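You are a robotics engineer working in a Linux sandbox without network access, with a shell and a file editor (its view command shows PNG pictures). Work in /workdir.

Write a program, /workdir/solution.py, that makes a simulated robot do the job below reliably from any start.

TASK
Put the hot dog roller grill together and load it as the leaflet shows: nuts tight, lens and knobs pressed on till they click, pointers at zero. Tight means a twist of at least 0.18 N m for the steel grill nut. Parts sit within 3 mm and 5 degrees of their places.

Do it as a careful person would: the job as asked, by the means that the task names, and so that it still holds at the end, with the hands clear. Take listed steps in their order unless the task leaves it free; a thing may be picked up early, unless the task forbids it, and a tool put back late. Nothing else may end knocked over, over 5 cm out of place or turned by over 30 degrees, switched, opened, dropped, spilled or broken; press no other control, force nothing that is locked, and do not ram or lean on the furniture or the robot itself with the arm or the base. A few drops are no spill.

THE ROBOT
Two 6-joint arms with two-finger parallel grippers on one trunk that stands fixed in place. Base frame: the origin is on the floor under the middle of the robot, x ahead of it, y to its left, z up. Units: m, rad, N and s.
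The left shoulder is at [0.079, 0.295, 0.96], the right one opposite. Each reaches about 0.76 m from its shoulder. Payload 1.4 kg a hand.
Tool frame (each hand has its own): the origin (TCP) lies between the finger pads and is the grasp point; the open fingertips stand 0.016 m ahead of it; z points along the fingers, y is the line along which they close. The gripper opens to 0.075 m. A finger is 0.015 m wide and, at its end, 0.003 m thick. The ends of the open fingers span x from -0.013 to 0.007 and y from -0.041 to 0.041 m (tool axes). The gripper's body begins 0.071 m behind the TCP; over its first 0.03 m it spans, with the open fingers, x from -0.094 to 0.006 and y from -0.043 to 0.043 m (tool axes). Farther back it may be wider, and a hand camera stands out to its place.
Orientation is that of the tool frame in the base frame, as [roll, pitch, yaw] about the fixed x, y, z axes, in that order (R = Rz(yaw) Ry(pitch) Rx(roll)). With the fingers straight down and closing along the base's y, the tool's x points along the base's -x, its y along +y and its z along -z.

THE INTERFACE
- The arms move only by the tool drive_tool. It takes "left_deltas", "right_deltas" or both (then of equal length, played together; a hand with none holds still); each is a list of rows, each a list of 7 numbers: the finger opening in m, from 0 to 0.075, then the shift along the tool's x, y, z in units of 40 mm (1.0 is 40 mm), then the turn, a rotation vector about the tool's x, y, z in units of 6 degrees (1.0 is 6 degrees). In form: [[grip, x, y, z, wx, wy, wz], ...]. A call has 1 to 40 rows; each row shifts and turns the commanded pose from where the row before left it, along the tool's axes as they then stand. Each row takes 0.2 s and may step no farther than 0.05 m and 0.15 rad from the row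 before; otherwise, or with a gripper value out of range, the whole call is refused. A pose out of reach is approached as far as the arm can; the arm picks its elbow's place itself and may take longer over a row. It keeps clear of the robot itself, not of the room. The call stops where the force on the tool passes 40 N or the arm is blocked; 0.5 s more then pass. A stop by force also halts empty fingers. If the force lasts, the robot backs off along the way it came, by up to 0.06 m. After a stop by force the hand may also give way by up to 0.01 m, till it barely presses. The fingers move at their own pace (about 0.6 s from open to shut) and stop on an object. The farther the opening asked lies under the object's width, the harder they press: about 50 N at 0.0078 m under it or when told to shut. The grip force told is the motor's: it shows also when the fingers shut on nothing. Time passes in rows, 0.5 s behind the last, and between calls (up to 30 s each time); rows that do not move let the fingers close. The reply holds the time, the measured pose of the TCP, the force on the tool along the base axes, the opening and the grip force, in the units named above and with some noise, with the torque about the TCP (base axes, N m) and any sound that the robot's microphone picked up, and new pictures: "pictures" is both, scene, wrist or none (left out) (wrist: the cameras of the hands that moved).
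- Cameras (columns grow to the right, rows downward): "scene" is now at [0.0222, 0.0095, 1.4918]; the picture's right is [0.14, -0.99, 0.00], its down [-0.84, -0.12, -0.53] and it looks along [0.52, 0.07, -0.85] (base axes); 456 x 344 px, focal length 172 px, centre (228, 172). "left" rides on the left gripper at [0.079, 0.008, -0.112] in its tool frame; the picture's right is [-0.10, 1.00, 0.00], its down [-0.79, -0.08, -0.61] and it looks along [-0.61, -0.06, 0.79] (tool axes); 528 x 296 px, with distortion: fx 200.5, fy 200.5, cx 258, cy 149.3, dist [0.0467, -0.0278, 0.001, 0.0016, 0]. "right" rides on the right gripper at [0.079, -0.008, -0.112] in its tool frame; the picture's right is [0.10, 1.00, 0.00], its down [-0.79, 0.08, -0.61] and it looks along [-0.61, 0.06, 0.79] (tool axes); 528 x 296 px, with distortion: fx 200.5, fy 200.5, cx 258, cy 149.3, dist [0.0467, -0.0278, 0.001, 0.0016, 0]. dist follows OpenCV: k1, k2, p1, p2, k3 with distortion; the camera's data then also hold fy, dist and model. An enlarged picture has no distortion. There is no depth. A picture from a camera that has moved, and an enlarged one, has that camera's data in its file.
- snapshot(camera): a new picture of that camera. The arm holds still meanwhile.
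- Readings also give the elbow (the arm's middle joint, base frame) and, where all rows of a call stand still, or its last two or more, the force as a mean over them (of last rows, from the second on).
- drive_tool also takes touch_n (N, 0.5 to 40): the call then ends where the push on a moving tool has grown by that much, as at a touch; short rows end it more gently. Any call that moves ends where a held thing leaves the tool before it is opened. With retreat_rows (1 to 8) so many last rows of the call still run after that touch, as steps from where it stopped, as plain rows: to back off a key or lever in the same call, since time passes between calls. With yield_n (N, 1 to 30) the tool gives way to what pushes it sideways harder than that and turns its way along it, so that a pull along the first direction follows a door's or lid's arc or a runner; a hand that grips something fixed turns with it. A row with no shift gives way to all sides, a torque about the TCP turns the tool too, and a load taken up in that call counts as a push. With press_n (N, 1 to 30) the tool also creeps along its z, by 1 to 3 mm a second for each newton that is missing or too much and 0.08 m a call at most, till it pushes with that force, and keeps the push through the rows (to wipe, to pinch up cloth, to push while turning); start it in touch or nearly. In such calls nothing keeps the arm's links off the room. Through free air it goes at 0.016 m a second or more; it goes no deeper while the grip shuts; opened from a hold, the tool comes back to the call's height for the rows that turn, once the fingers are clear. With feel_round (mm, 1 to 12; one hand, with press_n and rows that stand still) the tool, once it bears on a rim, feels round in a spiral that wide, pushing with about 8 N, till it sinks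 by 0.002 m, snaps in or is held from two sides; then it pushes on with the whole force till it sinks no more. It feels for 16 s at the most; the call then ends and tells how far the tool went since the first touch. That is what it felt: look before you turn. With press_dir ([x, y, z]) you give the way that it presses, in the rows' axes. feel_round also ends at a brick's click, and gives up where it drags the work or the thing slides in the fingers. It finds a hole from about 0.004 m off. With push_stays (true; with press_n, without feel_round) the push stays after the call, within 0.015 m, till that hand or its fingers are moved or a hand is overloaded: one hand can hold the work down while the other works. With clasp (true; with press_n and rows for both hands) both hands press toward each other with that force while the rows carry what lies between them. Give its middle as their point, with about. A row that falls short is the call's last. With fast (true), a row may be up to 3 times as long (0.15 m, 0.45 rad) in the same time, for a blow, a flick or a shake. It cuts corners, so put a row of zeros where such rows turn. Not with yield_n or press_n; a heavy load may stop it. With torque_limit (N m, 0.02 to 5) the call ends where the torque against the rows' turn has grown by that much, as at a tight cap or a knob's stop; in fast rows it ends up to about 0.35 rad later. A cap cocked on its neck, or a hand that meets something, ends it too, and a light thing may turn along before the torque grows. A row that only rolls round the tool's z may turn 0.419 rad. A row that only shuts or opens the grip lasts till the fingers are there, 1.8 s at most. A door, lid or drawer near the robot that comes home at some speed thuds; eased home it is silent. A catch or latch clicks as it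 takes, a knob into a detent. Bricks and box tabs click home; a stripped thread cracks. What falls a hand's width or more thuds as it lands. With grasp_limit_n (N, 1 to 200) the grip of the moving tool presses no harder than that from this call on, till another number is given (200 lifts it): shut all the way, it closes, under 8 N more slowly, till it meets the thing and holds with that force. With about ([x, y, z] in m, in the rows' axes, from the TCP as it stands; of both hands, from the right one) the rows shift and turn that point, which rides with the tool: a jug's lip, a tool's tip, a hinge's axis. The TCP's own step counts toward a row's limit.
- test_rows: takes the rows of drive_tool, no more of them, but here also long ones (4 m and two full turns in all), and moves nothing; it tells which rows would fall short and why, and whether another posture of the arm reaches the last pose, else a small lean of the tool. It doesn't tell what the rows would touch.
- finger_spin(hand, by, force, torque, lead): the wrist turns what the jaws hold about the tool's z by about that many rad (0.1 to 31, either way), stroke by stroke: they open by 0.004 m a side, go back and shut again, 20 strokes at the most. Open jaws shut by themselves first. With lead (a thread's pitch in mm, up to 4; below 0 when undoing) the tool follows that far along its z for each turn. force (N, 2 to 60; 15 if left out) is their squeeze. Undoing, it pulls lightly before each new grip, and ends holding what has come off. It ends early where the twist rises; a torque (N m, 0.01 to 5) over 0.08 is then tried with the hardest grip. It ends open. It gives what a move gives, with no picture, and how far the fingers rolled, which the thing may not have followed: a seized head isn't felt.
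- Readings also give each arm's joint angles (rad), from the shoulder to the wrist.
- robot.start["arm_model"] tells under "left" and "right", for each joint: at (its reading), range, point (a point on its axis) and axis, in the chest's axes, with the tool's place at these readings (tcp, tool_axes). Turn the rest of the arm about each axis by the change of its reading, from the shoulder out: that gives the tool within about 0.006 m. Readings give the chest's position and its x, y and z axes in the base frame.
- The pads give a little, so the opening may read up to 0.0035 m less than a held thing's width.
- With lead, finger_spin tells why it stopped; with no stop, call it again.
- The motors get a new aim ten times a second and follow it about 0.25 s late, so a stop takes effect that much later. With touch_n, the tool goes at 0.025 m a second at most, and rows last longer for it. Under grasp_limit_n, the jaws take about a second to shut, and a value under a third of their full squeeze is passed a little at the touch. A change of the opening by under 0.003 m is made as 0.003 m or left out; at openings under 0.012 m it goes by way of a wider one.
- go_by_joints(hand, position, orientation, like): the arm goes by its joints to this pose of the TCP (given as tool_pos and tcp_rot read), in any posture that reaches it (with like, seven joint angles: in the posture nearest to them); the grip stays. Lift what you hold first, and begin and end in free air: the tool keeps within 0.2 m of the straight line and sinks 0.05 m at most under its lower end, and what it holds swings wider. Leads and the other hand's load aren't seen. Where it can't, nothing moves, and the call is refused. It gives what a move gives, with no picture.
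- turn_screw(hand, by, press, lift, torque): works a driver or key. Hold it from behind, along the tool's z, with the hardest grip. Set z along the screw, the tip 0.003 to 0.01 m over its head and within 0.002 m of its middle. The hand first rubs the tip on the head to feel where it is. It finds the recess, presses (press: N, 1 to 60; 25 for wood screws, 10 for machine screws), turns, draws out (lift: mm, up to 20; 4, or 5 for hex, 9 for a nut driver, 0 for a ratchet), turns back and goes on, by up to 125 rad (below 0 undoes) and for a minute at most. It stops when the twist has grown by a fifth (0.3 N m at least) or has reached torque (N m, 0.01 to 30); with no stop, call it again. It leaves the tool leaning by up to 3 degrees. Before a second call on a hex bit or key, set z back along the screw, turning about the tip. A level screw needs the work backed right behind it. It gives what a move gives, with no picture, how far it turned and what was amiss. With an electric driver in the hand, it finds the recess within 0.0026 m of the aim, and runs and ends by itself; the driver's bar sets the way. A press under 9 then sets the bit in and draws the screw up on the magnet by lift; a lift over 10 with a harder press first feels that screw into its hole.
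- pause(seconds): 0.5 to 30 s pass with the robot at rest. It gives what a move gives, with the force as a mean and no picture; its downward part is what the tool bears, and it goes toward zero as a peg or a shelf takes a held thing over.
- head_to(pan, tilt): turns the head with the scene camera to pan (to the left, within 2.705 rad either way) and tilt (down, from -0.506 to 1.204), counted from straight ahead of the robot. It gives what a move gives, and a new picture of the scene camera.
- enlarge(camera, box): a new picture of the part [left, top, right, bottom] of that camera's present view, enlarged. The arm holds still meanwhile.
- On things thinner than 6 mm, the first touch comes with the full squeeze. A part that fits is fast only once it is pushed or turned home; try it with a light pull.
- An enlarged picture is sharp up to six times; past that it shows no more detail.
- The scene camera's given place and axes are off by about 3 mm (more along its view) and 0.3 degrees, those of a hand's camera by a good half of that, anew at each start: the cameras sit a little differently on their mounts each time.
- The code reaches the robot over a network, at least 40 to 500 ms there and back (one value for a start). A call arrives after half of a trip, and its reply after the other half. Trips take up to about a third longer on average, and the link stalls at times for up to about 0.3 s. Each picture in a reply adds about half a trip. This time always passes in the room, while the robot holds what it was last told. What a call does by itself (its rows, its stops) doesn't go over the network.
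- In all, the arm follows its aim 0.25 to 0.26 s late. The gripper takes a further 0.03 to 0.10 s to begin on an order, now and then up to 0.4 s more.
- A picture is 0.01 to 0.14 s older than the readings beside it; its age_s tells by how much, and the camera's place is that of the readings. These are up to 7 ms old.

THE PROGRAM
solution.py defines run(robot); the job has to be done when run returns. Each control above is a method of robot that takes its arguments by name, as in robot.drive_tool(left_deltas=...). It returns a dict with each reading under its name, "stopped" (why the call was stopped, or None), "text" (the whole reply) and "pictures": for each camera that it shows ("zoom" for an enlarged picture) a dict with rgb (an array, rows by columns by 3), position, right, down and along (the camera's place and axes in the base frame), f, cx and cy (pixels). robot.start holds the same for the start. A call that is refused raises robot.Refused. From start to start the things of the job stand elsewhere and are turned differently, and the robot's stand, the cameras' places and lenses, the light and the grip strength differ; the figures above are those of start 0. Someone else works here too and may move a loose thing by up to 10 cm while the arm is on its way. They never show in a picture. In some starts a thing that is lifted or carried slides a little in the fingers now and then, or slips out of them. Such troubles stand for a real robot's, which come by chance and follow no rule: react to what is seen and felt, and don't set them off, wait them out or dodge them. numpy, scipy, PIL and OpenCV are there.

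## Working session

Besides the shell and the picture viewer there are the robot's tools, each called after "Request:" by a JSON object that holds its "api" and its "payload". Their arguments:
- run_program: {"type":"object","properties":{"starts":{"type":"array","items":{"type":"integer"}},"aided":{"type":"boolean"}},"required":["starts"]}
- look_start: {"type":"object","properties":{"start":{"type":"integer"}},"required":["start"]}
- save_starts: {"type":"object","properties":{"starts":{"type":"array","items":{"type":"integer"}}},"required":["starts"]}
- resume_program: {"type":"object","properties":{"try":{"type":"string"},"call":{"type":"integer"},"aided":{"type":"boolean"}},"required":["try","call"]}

Start 0 reads:
t: 0.0
left_tool_pos: [0.3275, 0.2214, 1.0039]
left_tcp_rot: [3.138, 0.002, 3.141]
left_contact_force: [0.7, -0.1, 0.9]
left_moment: [0.01, -0.03, -0.04]
left_gripper_width: 0.075
left_gripper_force: 0.1
left_joint angles: [0.25, 0.19, 0.0, 1.52, 1.429, 1.574, 0.248]
left_elbow: [0.1278, 0.2829, 1.2192]
right_tool_pos: [0.2776, -0.4374, 0.9811]
right_tcp_rot: [-3.129, -0.003, 3.141]
right_contact_force: [-0.1, 0.8, 0.3]
right_moment: [0.02, -0.01, 0.01]
right_gripper_width: 0.075
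right_gripper_force: 0.1
right_joint angles: [-0.476, 0.086, 0.0, 1.731, 1.321, 1.583, -0.476]
right_elbow: [0.0982, -0.3201, 1.2229]
chest position: [-0.0, 0.0002, 0.9598]
chest axes: [[1.0, 0.0, 0.0], [0.0, 1.0, 0.0], [0.0, 0.0, 1.0]]
head pan, tilt: [0.138, 1.012]
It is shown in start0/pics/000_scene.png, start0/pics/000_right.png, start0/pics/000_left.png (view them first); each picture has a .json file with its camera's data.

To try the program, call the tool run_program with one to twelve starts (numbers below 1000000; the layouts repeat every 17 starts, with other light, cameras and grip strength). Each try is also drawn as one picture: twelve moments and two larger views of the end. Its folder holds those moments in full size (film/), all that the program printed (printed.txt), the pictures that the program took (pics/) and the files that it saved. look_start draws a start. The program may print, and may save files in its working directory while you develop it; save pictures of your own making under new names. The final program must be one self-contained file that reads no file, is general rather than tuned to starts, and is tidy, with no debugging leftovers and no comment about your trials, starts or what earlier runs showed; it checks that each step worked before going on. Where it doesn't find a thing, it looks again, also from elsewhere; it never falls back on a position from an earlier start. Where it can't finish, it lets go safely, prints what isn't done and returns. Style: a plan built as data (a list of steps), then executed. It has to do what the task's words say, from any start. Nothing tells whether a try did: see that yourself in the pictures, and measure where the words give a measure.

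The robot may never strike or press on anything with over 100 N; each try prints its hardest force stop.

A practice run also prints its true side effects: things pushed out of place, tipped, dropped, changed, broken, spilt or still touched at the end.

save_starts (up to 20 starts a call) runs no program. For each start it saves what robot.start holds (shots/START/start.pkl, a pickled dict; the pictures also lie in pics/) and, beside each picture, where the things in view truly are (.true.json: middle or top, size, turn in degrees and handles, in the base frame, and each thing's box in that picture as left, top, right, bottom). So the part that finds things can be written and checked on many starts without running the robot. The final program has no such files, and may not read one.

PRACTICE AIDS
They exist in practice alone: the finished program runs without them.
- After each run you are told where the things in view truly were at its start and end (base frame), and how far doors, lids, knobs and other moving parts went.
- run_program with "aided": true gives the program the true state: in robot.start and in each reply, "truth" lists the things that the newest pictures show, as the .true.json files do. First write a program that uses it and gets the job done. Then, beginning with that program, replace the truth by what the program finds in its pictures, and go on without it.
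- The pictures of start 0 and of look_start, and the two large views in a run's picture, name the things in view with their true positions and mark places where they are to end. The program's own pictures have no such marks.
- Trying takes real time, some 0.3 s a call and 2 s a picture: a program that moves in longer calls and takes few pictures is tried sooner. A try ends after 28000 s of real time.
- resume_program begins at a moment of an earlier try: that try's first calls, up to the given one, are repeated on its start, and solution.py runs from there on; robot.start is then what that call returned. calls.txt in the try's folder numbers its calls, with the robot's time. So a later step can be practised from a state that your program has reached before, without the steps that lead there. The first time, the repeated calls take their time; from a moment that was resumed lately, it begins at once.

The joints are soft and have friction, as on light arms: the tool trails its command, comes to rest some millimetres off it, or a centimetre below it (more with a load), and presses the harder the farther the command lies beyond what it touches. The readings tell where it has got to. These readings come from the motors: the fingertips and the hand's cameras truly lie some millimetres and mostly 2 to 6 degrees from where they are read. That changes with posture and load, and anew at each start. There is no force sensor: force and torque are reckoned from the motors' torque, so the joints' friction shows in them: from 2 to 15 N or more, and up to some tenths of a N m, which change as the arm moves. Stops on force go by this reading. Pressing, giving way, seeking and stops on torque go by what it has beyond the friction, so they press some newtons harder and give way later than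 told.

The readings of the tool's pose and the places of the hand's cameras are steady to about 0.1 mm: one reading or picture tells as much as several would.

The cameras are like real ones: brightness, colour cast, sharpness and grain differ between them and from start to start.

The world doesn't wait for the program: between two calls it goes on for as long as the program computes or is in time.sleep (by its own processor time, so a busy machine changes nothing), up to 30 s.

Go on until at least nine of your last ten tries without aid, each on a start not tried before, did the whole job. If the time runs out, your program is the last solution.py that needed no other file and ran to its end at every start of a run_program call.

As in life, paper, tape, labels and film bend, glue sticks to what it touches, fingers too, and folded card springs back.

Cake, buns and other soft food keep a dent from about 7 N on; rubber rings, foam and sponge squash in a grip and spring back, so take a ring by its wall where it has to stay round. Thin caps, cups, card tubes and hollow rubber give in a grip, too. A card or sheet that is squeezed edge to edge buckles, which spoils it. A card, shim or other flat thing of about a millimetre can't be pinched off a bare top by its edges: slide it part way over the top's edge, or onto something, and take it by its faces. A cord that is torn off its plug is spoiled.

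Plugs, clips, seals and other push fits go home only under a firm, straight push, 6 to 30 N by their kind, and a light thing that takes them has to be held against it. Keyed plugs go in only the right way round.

```bash
cd /workdir; ls -laR . | head -50; nproc; free -g; python3 -c "import cv2, scipy, numpy; print(cv2.__version__, scipy.__version__, numpy.__version__)"
```

```text
.:
total 16
drwxr-xr-x  4 agent agent 4096 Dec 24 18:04 .
drwxr-xr-x 22 root  root  4096 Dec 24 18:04 ..
drwxr-xr-x  2 agent agent 4096 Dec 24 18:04 pics
drwxr-xr-x  3 agent agent 4096 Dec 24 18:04 start0

./pics:
total 8
drwxr-xr-x 2 agent agent 4096 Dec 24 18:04 .
drwxr-xr-x 4 agent agent 4096 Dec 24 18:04 ..

./start0:
total 12
drwxr-xr-x 3 agent agent 4096 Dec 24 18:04 .
drwxr-xr-x 4 agent agent 4096 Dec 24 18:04 ..
drwxr-xr-x 2 agent agent 4096 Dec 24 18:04 pics

./start0/pics:
total 732
drwxr-xr-x 2 agent agent   4096 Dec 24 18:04 .
drwxr-xr-x 3 agent agent   4096 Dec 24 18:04 ..
-rw-r--r-- 1 agent agent    275 Jan  1  1970 000_left.json
-rw-r--r-- 1 agent agent 244898 Jan  1  1970 000_left.png
-rw-r--r-- 1 agent agent    275 Jan  1  1970 000_right.json
-rw-r--r-- 1 agent agent 236201 Jan  1  1970 000_right.png
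-rw-r--r-- 1 agent agent    198 Jan  1  1970 000_scene.json
-rw-r--r-- 1 agent agent 244077 Jan  1  1970 000_scene.png
2
               total        used        free      shared  buff/cache   available
Mem:               3           0           3           0           0           3
Swap:              0           0           0
4.12.0 1.16.1 2.3.5
```

View /workdir/start0/pics/000_scene.png

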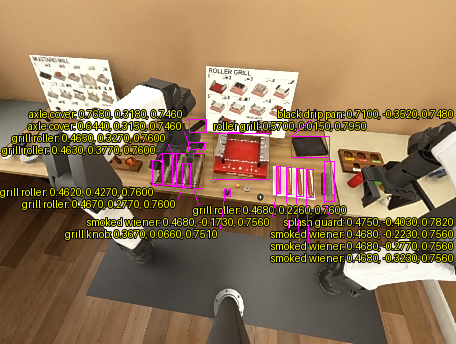

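View /workdir/start0/pics/000_right.png

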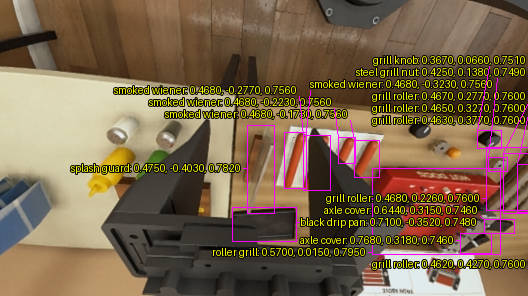

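View /workdir/start0/pics/000_left.png

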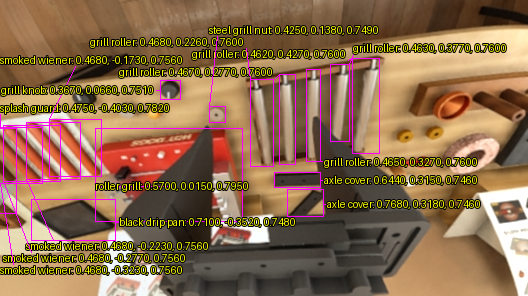

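```bash
cd /workdir; cat start0/pics/*.json; cat > solution.py <<'EOF'
import numpy as np
from PIL import Image
def run(robot):
    print(robot.start['text'])
    print(robot.start.keys())
    print(robot.start['arm_model'])
    print(robot.start.get('truth'))
    r = robot.enlarge(camera='scene', box=[200,60,312,130])
    print(r['text'])
    for b in ([200,62,260,105],[250,62,310,105],[200,85,260,128],[250,85,310,128],[205,125,281,182],[205,165,281,222],[145,140,221,197],[265,150,341,207],[165,105,241,162],[270,115,346,172]):
        r = robot.enlarge(camera='scene', box=b)
        print(r['pictures']['zoom']['rgb'].shape, r['t'])
EOF
```

```text
{"position": [0.2479, 0.229, 1.1165], "right": [0.0975, 0.9952, 0.0044], "down": [0.7858, -0.0798, 0.6133], "along": [0.6107, -0.0563, -0.7898], "f": 200.5, "cx": 258.0, "cy": 149.3, "fy": 200.5, "dist": [0.0467, -0.0278, 0.001, 0.0016, 0], "model": "radial", "age_s": 0.118}{"position": [0.1982, -0.443, 1.0937], "right": [-0.0974, 0.9952, -0.0101], "down": [0.7893, 0.0834, 0.6084], "along": [0.6063, 0.0513, -0.7936], "f": 200.5, "cx": 258.0, "cy": 149.3, "fy": 200.5, "dist": [0.0467, -0.0278, 0.001, 0.0016, 0], "model": "radial", "age_s": 0.12}{"position": [0.0222, 0.0095, 1.4918], "right": [0.1378, -0.9905, 0.0], "down": [-0.8404, -0.1169, -0.5292], "along": [0.5241, 0.0729, -0.8485], "f": 172.3, "cx": 228.0, "cy": 172.0, "age_s": 0.122}
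```

Request:
{"api": "run_program", "payload": {"starts": [0], "aided": true}}

```text
start 0: the program crashed; ended at 1 s after 2 calls; force stops 0; side effects: none; picture: runs/001_start0/film.png
truly, at the start (base frame, m): roller grill middle [0.57, 0.015, 0.795], turned -90.0 degrees; black drip pan middle [0.71, -0.352, 0.748], turned -79.0 degrees; grill roller middle [0.462, 0.427, 0.76], turned 2.0 degrees; grill roller middle [0.463, 0.377, 0.76], turned 2.0 degrees; grill roller middle [0.465, 0.327, 0.76], turned 2.0 degrees; grill roller middle [0.467, 0.277, 0.76], turned 2.0 degrees; grill roller middle [0.468, 0.226, 0.76], turned 2.0 degrees; axle cover middle [0.644, 0.315, 0.746], turned -6.0 degrees; axle cover middle [0.768, 0.318, 0.746], turned 57.0 degrees; splash guard middle [0.475, -0.403, 0.782], turned -7.0 degrees; smoked wiener middle [0.468, -0.173, 0.756], turned 0.0 degrees; smoked wiener middle [0.468, -0.223, 0.756], turned 0.0 degrees; smoked wiener middle [0.468, -0.277, 0.756], turned 0.0 degrees; smoked wiener middle [0.468, -0.323, 0.756], turned 0.0 degrees; steel grill nut middle [0.425, 0.138, 0.749], turned -26.0 degrees; grill knob middle [0.367, 0.066, 0.751], turned -109.0 degrees
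truly, at the end (base frame, m): roller grill middle [0.57, 0.015, 0.795], turned -90.0 degrees; black drip pan middle [0.71, -0.352, 0.748], turned -79.0 degrees; grill roller middle [0.462, 0.427, 0.76], turned 2.0 degrees; grill roller middle [0.463, 0.377, 0.76], turned 2.0 degrees; grill roller middle [0.465, 0.327, 0.76], turned 2.0 degrees; grill roller middle [0.467, 0.277, 0.76], turned 2.0 degrees; grill roller middle [0.468, 0.226, 0.76], turned 2.0 degrees; axle cover middle [0.644, 0.315, 0.746], turned -6.0 degrees; axle cover middle [0.768, 0.318, 0.746], turned 57.0 degrees; splash guard middle [0.475, -0.403, 0.782], turned -7.0 degrees; smoked wiener middle [0.468, -0.173, 0.756], turned 0.0 degrees; smoked wiener middle [0.468, -0.223, 0.756], turned 0.0 degrees; smoked wiener middle [0.468, -0.277, 0.756], turned 0.0 degrees; smoked wiener middle [0.468, -0.323, 0.756], turned 0.0 degrees; steel grill nut middle [0.425, 0.138, 0.749], turned -26.0 degrees; grill knob middle [0.367, 0.066, 0.751], turned -109.0 degrees
': -79.0, 'tilt': 0, 'foot_top_z': [0.74, 0.756]}, {'name': 'grill roller', 'centre': [0.462, 0.427, 0.76], 'size': [0.206, 0.022, 0.022], 'yaw': 2.0, 'tilt': 11, 'foot_top_z': [0.747, 0.773]}, {'name': 'grill roller', 'centre': [0.463, 0.377, 0.76], 'size': [0.206, 0.022, 0.022], 'yaw': 2.0, 'tilt': 11, 'foot_top_z': [0.747, 0.773]}, {'name': 'grill roller', 'centre': [0.465, 0.327, 0.76], 'size': [0.206, 0.022, 0.022], 'yaw': 2.0, 'tilt': 11, 'foot_top_z': [0.747, 0.773]}, {'name': 'grill roller', 'centre': [0.467, 0.277, 0.76], 'size': [0.206, 0.022, 0.022], 'yaw': 2.0, 'tilt': 11, 'foot_top_z': [0.747, 0.773]}, {'name': 'grill roller', 'centre': [0.468, 0.226, 0.76], 'size': [0.206, 0.022, 0.022], 'yaw': 2.0, 'tilt': 11, 'foot_top_z':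 [0.747, 0.773]}, {'name': 'axle cover', 'centre': [0.644, 0.315, 0.746], 'size': [0.04, 0.152, 0.012], 'yaw': -6.0, 'tilt': 0, 'foot_top_z': [0.74, 0.752]}, {'name': 'axle cover', 'centre': [0.768, 0.318, 0.746], 'size': [0.04, 0.152, 0.012], 'yaw': 57.0, 'tilt': 0, 'foot_top_z': [0.74, 0.752]}, {'name': 'splash guard', 'centre': [0.475, -0.403, 0.782], 'size': [0.18, 0.006, 0.076], 'yaw': -7.0, 'tilt': 3, 'foot_top_z': [0.744, 0.82]}, {'name': 'smoked wiener', 'centre': [0.468, -0.173, 0.756], 'size': [0.15, 0.02, 0.02], 'yaw': 0.0, 'tilt': 9, 'foot_top_z': [0.744, 0.767]}, {'name': 'smoked wiener', 'centre': [0.468, -0.223, 0.756], 'size': [0.15, 0.02, 0.02], 'yaw': 0.0, 'tilt': 9, 'foot_top_z': [0.744, 0.767]}, {'name': 'smoked wiener', 'centre': [0.468, -0.277, 0.756], 'size': [0.15, 0.02, 0.02], 'yaw': 0.0, 'tilt': 9, 'foot_top_z': [0.744, 0.767]}, {'name': 'smoked wiener', 'centre': [0.468, -0.323, 0.756], 'size': [0.15, 0.02, 0.02], 'yaw': 0.0, 'tilt': 9, 'foot_top_z': [0.744, 0.767]}, {'name': 'steel grill nut', 'centre': [0.425, 0.138, 0.749], 'size': [0.03, 0.03, 0.018], 'yaw': -26.0, 'tilt': 0, 'foot_top_z': [0.74, 0.758]}, {'name': 'grill knob', 'centre': [0.367, 0.066, 0.751], 'size': [0.03, 0.03, 0.022], 'yaw': -109.0, 'tilt': 0, 'foot_top_z': [0.74, 0.762]}]
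4.07 times; it has an f, cx and cy of its own
Traceback (most recent call last):
  File "solution.py", line 12, in run
    print(r['pictures']['zoom']['rgb'].shape, r['t'])
                                              ~^^^^^
KeyError: 't'
```

Request:
{"api": "save_starts", "payload": {"starts": [0,1,2,3,4,5,6,7,8,9,10,11,12,13,14,15,16]}}

```text
shots/0: start.pkl, pics/000_scene.true.json, pics/000_right.true.json, pics/000_left.true.json
shots/1: start.pkl, pics/000_scene.true.json, pics/000_right.true.json, pics/000_left.true.json
shots/2: start.pkl, pics/000_scene.true.json, pics/000_right.true.json, pics/000_left.true.json
shots/3: start.pkl, pics/000_scene.true.json, pics/000_right.true.json, pics/000_left.true.json
shots/4: start.pkl, pics/000_scene.true.json, pics/000_right.true.json, pics/000_left.true.json
shots/5: start.pkl, pics/000_scene.true.json, pics/000_right.true.json, pics/000_left.true.json
shots/6: start.pkl, pics/000_scene.true.json, pics/000_right.true.json, pics/000_left.true.json
shots/7: start.pkl, pics/000_scene.true.json, pics/000_right.true.json, pics/000_left.true.json
shots/8: start.pkl, pics/000_scene.true.json, pics/000_right.true.json, pics/000_left.true.json
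shots/9: start.pkl, pics/000_scene.true.json, pics/000_right.true.json, pics/000_left.true.json
shots/10: start.pkl, pics/000_scene.true.json, pics/000_right.true.json, pics/000_left.true.json
shots/11: start.pkl, pics/000_scene.true.json, pics/000_right.true.json, pics/000_left.true.json
shots/12: start.pkl, pics/000_scene.true.json, pics/000_right.true.json, pics/000_left.true.json
shots/13: start.pkl, pics/000_scene.true.json, pics/000_right.true.json, pics/000_left.true.json
shots/14: start.pkl, pics/000_scene.true.json, pics/000_right.true.json, pics/000_left.true.json
shots/15: start.pkl, pics/000_scene.true.json, pics/000_right.true.json, pics/000_left.true.json
shots/16: start.pkl, pics/000_scene.true.json, pics/000_right.true.json, pics/000_left.true.json
```

View /workdir/runs/001_start0/film.png

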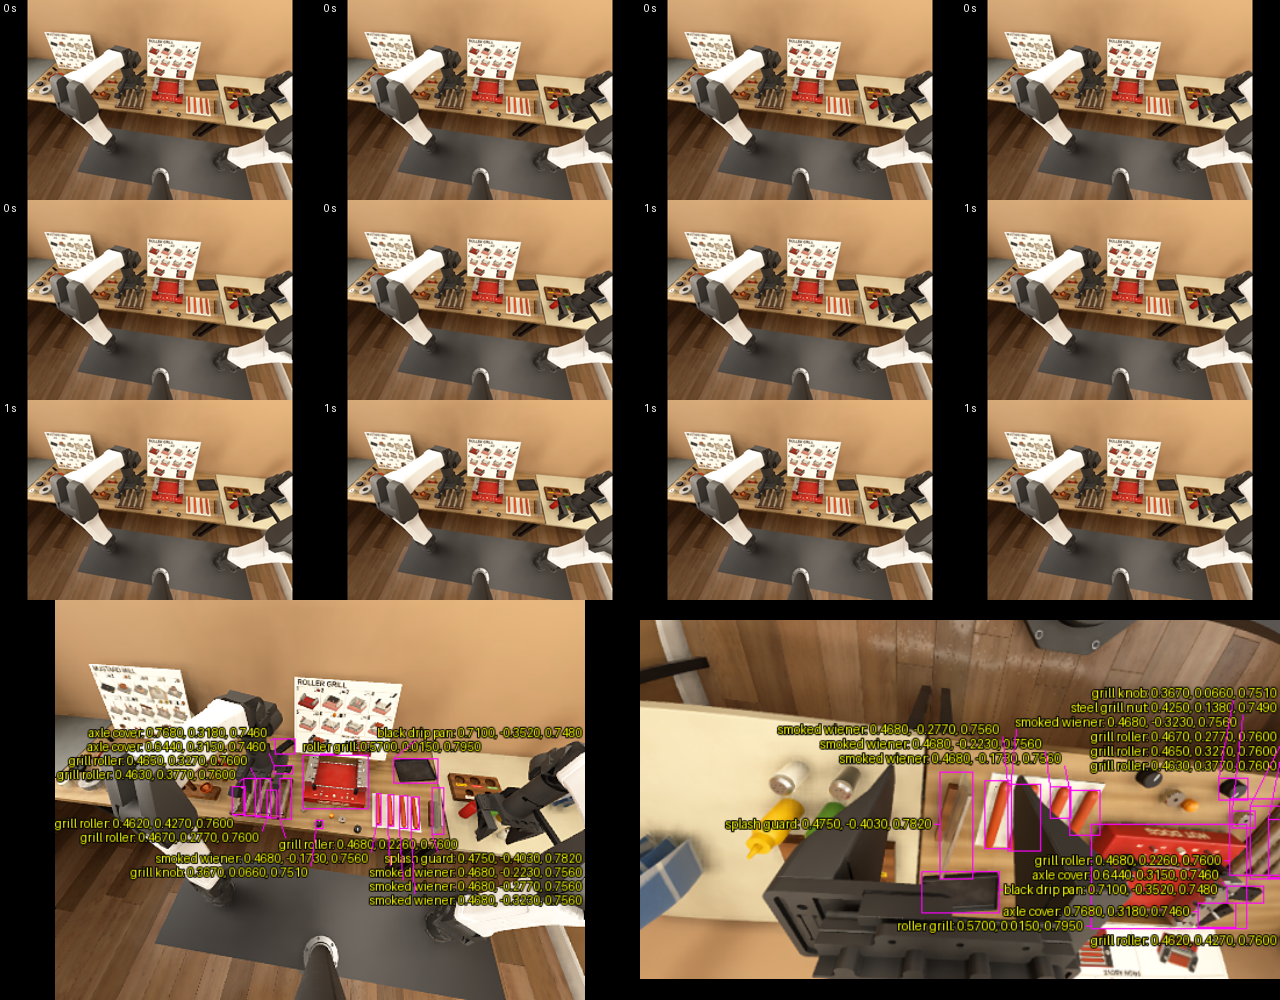

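View /workdir/runs/001_start0/pics/001_zoom.png

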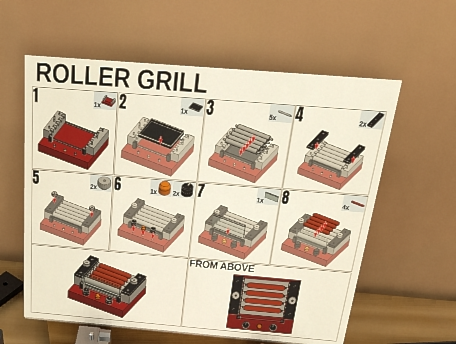

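```bash
cd /workdir; cat runs/001_start0/pics/001_zoom.json; echo; cat > solution.py <<'EOF'
import numpy as np
from PIL import Image
def run(robot):
    for b in ([200,62,276,119],[240,62,316,119],[200,85,276,142],[240,85,316,142],[205,125,281,182],[205,165,281,222],[145,140,221,197],[265,150,341,207],[165,105,241,162],[270,115,346,172]):
        r = robot.enlarge(camera='scene', box=b)
        print(r['pictures']['zoom']['rgb'].shape, r['text'], [t['name'] for t in r.get('truth',[])])
EOF
```

```text
{"position": [0.0222, 0.0095, 1.4918], "right": [0.1378, -0.9905, 0.0], "down": [-0.8404, -0.1169, -0.5292], "along": [0.5241, 0.0729, -0.8485], "f": 701.6, "cx": 114.0, "cy": 485.5, "age_s": 0.098}
```

Request:
{"api": "run_program", "payload": {"starts": [0], "aided": true}}

```text
start 0: the program ran to its end; ended at 3 s after 10 calls; force stops 0; side effects: none; picture: runs/003_start0/film.png
truly, at the start (base frame, m): roller grill middle [0.57, 0.015, 0.795], turned -90.0 degrees; black drip pan middle [0.71, -0.352, 0.748], turned -79.0 degrees; grill roller middle [0.462, 0.427, 0.76], turned 2.0 degrees; grill roller middle [0.463, 0.377, 0.76], turned 2.0 degrees; grill roller middle [0.465, 0.327, 0.76], turned 2.0 degrees; grill roller middle [0.467, 0.277, 0.76], turned 2.0 degrees; grill roller middle [0.468, 0.226, 0.76], turned 2.0 degrees; axle cover middle [0.644, 0.315, 0.746], turned -6.0 degrees; axle cover middle [0.768, 0.318, 0.746], turned 57.0 degrees; splash guard middle [0.475, -0.403, 0.782], turned -7.0 degrees; smoked wiener middle [0.468, -0.173, 0.756], turned 0.0 degrees; smoked wiener middle [0.468, -0.223, 0.756], turned 0.0 degrees; smoked wiener middle [0.468, -0.277, 0.756], turned 0.0 degrees; smoked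 wiener middle [0.468, -0.323, 0.756], turned 0.0 degrees; steel grill nut middle [0.425, 0.138, 0.749], turned -26.0 degrees; grill knob middle [0.367, 0.066, 0.751], turned -109.0 degrees
truly, at the end (base frame, m): roller grill middle [0.57, 0.015, 0.795], turned -90.0 degrees; black drip pan middle [0.71, -0.352, 0.748], turned -79.0 degrees; grill roller middle [0.462, 0.427, 0.76], turned 2.0 degrees; grill roller middle [0.463, 0.377, 0.76], turned 2.0 degrees; grill roller middle [0.465, 0.327, 0.76], turned 2.0 degrees; grill roller middle [0.467, 0.277, 0.76], turned 2.0 degrees; grill roller middle [0.468, 0.226, 0.76], turned 2.0 degrees; axle cover middle [0.644, 0.315, 0.746], turned -6.0 degrees; axle cover middle [0.768, 0.318, 0.746], turned 57.0 degrees; splash guard middle [0.475, -0.403, 0.782], turned -7.0 degrees; smoked wiener middle [0.468, -0.173, 0.756], turned 0.0 degrees; smoked wiener middle [0.468, -0.223, 0.756], turned 0.0 degrees; smoked wiener middle [0.468, -0.277, 0.756], turned 0.0 degrees; smoked wiener middle [0.468, -0.323, 0.756], turned 0.0 degrees; steel grill nut middle [0.425, 0.138, 0.749], turned -26.0 degrees; grill knob middle [0.367, 0.066, 0.751], turned -109.0 degrees
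['roller grill', 'black drip pan', 'grill roller', 'grill roller', 'grill roller', 'grill roller', 'grill roller', 'axle cover', 'axle cover', 'splash guard', 'smoked wiener', 'smoked wiener', 'smoked wiener', 'smoked wiener', 'steel grill nut', 'grill knob']
(344, 456, 3) 6.00 times; it has an f, cx and cy of its own ['roller grill', 'black drip pan', 'grill roller', 'grill roller', 'grill roller', 'grill roller', 'grill roller', 'axle cover', 'axle cover', 'splash guard', 'smoked wiener', 'smoked wiener', 'smoked wiener', 'smoked wiener', 'steel grill nut', 'grill knob']
(344, 456, 3) 6.00 times; it has an f, cx and cy of its own ['roller grill', 'black drip pan', 'grill roller', 'grill roller', 'grill roller', 'grill roller', 'grill roller', 'axle cover', 'axle cover', 'splash guard', 'smoked wiener', 'smoked wiener', 'smoked wiener', 'smoked wiener', 'steel grill nut', 'grill knob']
(344, 456, 3) 6.00 times; it has an f, cx and cy of its own ['roller grill', 'black drip pan', 'grill roller', 'grill roller', 'grill roller', 'grill roller', 'grill roller', 'axle cover', 'axle cover', 'splash guard', 'smoked wiener', 'smoked wiener', 'smoked wiener', 'smoked wiener', 'steel grill nut', 'grill knob']
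(344, 456, 3) 6.00 times; it has an f, cx and cy of its own ['roller grill', 'black drip pan', 'grill roller', 'grill roller', 'grill roller', 'grill roller', 'grill roller', 'axle cover', 'axle cover', 'splash guard', 'smoked wiener', 'smoked wiener', 'smoked wiener', 'smoked wiener', 'steel grill nut', 'grill knob']
(344, 456, 3) 6.00 times; it has an f, cx and cy of its own ['roller grill', 'black drip pan', 'grill roller', 'grill roller', 'grill roller', 'grill roller', 'grill roller', 'axle cover', 'axle cover', 'splash guard', 'smoked wiener', 'smoked wiener', 'smoked wiener', 'smoked wiener', 'steel grill nut', 'grill knob']
(344, 456, 3) 6.00 times; it has an f, cx and cy of its own ['roller grill', 'black drip pan', 'grill roller', 'grill roller', 'grill roller', 'grill roller', 'grill roller', 'axle cover', 'axle cover', 'splash guard', 'smoked wiener', 'smoked wiener', 'smoked wiener', 'smoked wiener', 'steel grill nut', 'grill knob']
(344, 456, 3) 6.00 times; it has an f, cx and cy of its own ['roller grill', 'black drip pan', 'grill roller', 'grill roller', 'grill roller', 'grill roller', 'grill roller', 'axle cover', 'axle cover', 'splash guard', 'smoked wiener', 'smoked wiener', 'smoked wiener', 'smoked wiener', 'steel grill nut', 'grill knob']
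```

```bash
cd /workdir; mkdir -p v; cat > mont.py <<'EOF'
import sys, cv2, numpy as np
def mont(files, out, cols=2, scale=1.0, label=True):
    ims=[]
    for f in files:
        im = cv2.imread(f) if isinstance(f,str) else f
        if scale!=1: im=cv2.resize(im,None,fx=scale,fy=scale,interpolation=cv2.INTER_CUBIC if scale>1 else cv2.INTER_AREA)
        if label and isinstance(f,str): cv2.putText(im,'/'.join(f.split('/')[-3:]).replace('/pics','').replace('.png',''),(3,12),0,0.4,(0,255,0),1)
        ims.append(im)
    h=max(i.shape[0] for i in ims); w=max(i.shape[1] for i in ims)
    rows=(len(ims)+cols-1)//cols
    M=np.zeros((rows*h,cols*w,3),np.uint8)
    for k,i in enumerate(ims):
        r,c=divmod(k,cols); M[r*h:r*h+i.shape[0],c*w:c*w+i.shape[1]]=i
    cv2.imwrite(out,M)
if __name__=='__main__':
    mont(sys.argv[4:], sys.argv[1], int(sys.argv[2]), float(sys.argv[3]))
EOF
python3 mont.py v/a.png 2 1.7 runs/003_start0/pics/00[1-4]_zoom.png; python3 mont.py v/b.png 3 1.3 runs/003_start0/pics/00[5-9]_zoom.png runs/003_start0/pics/010_zoom.png
```

```text
(no output)
```

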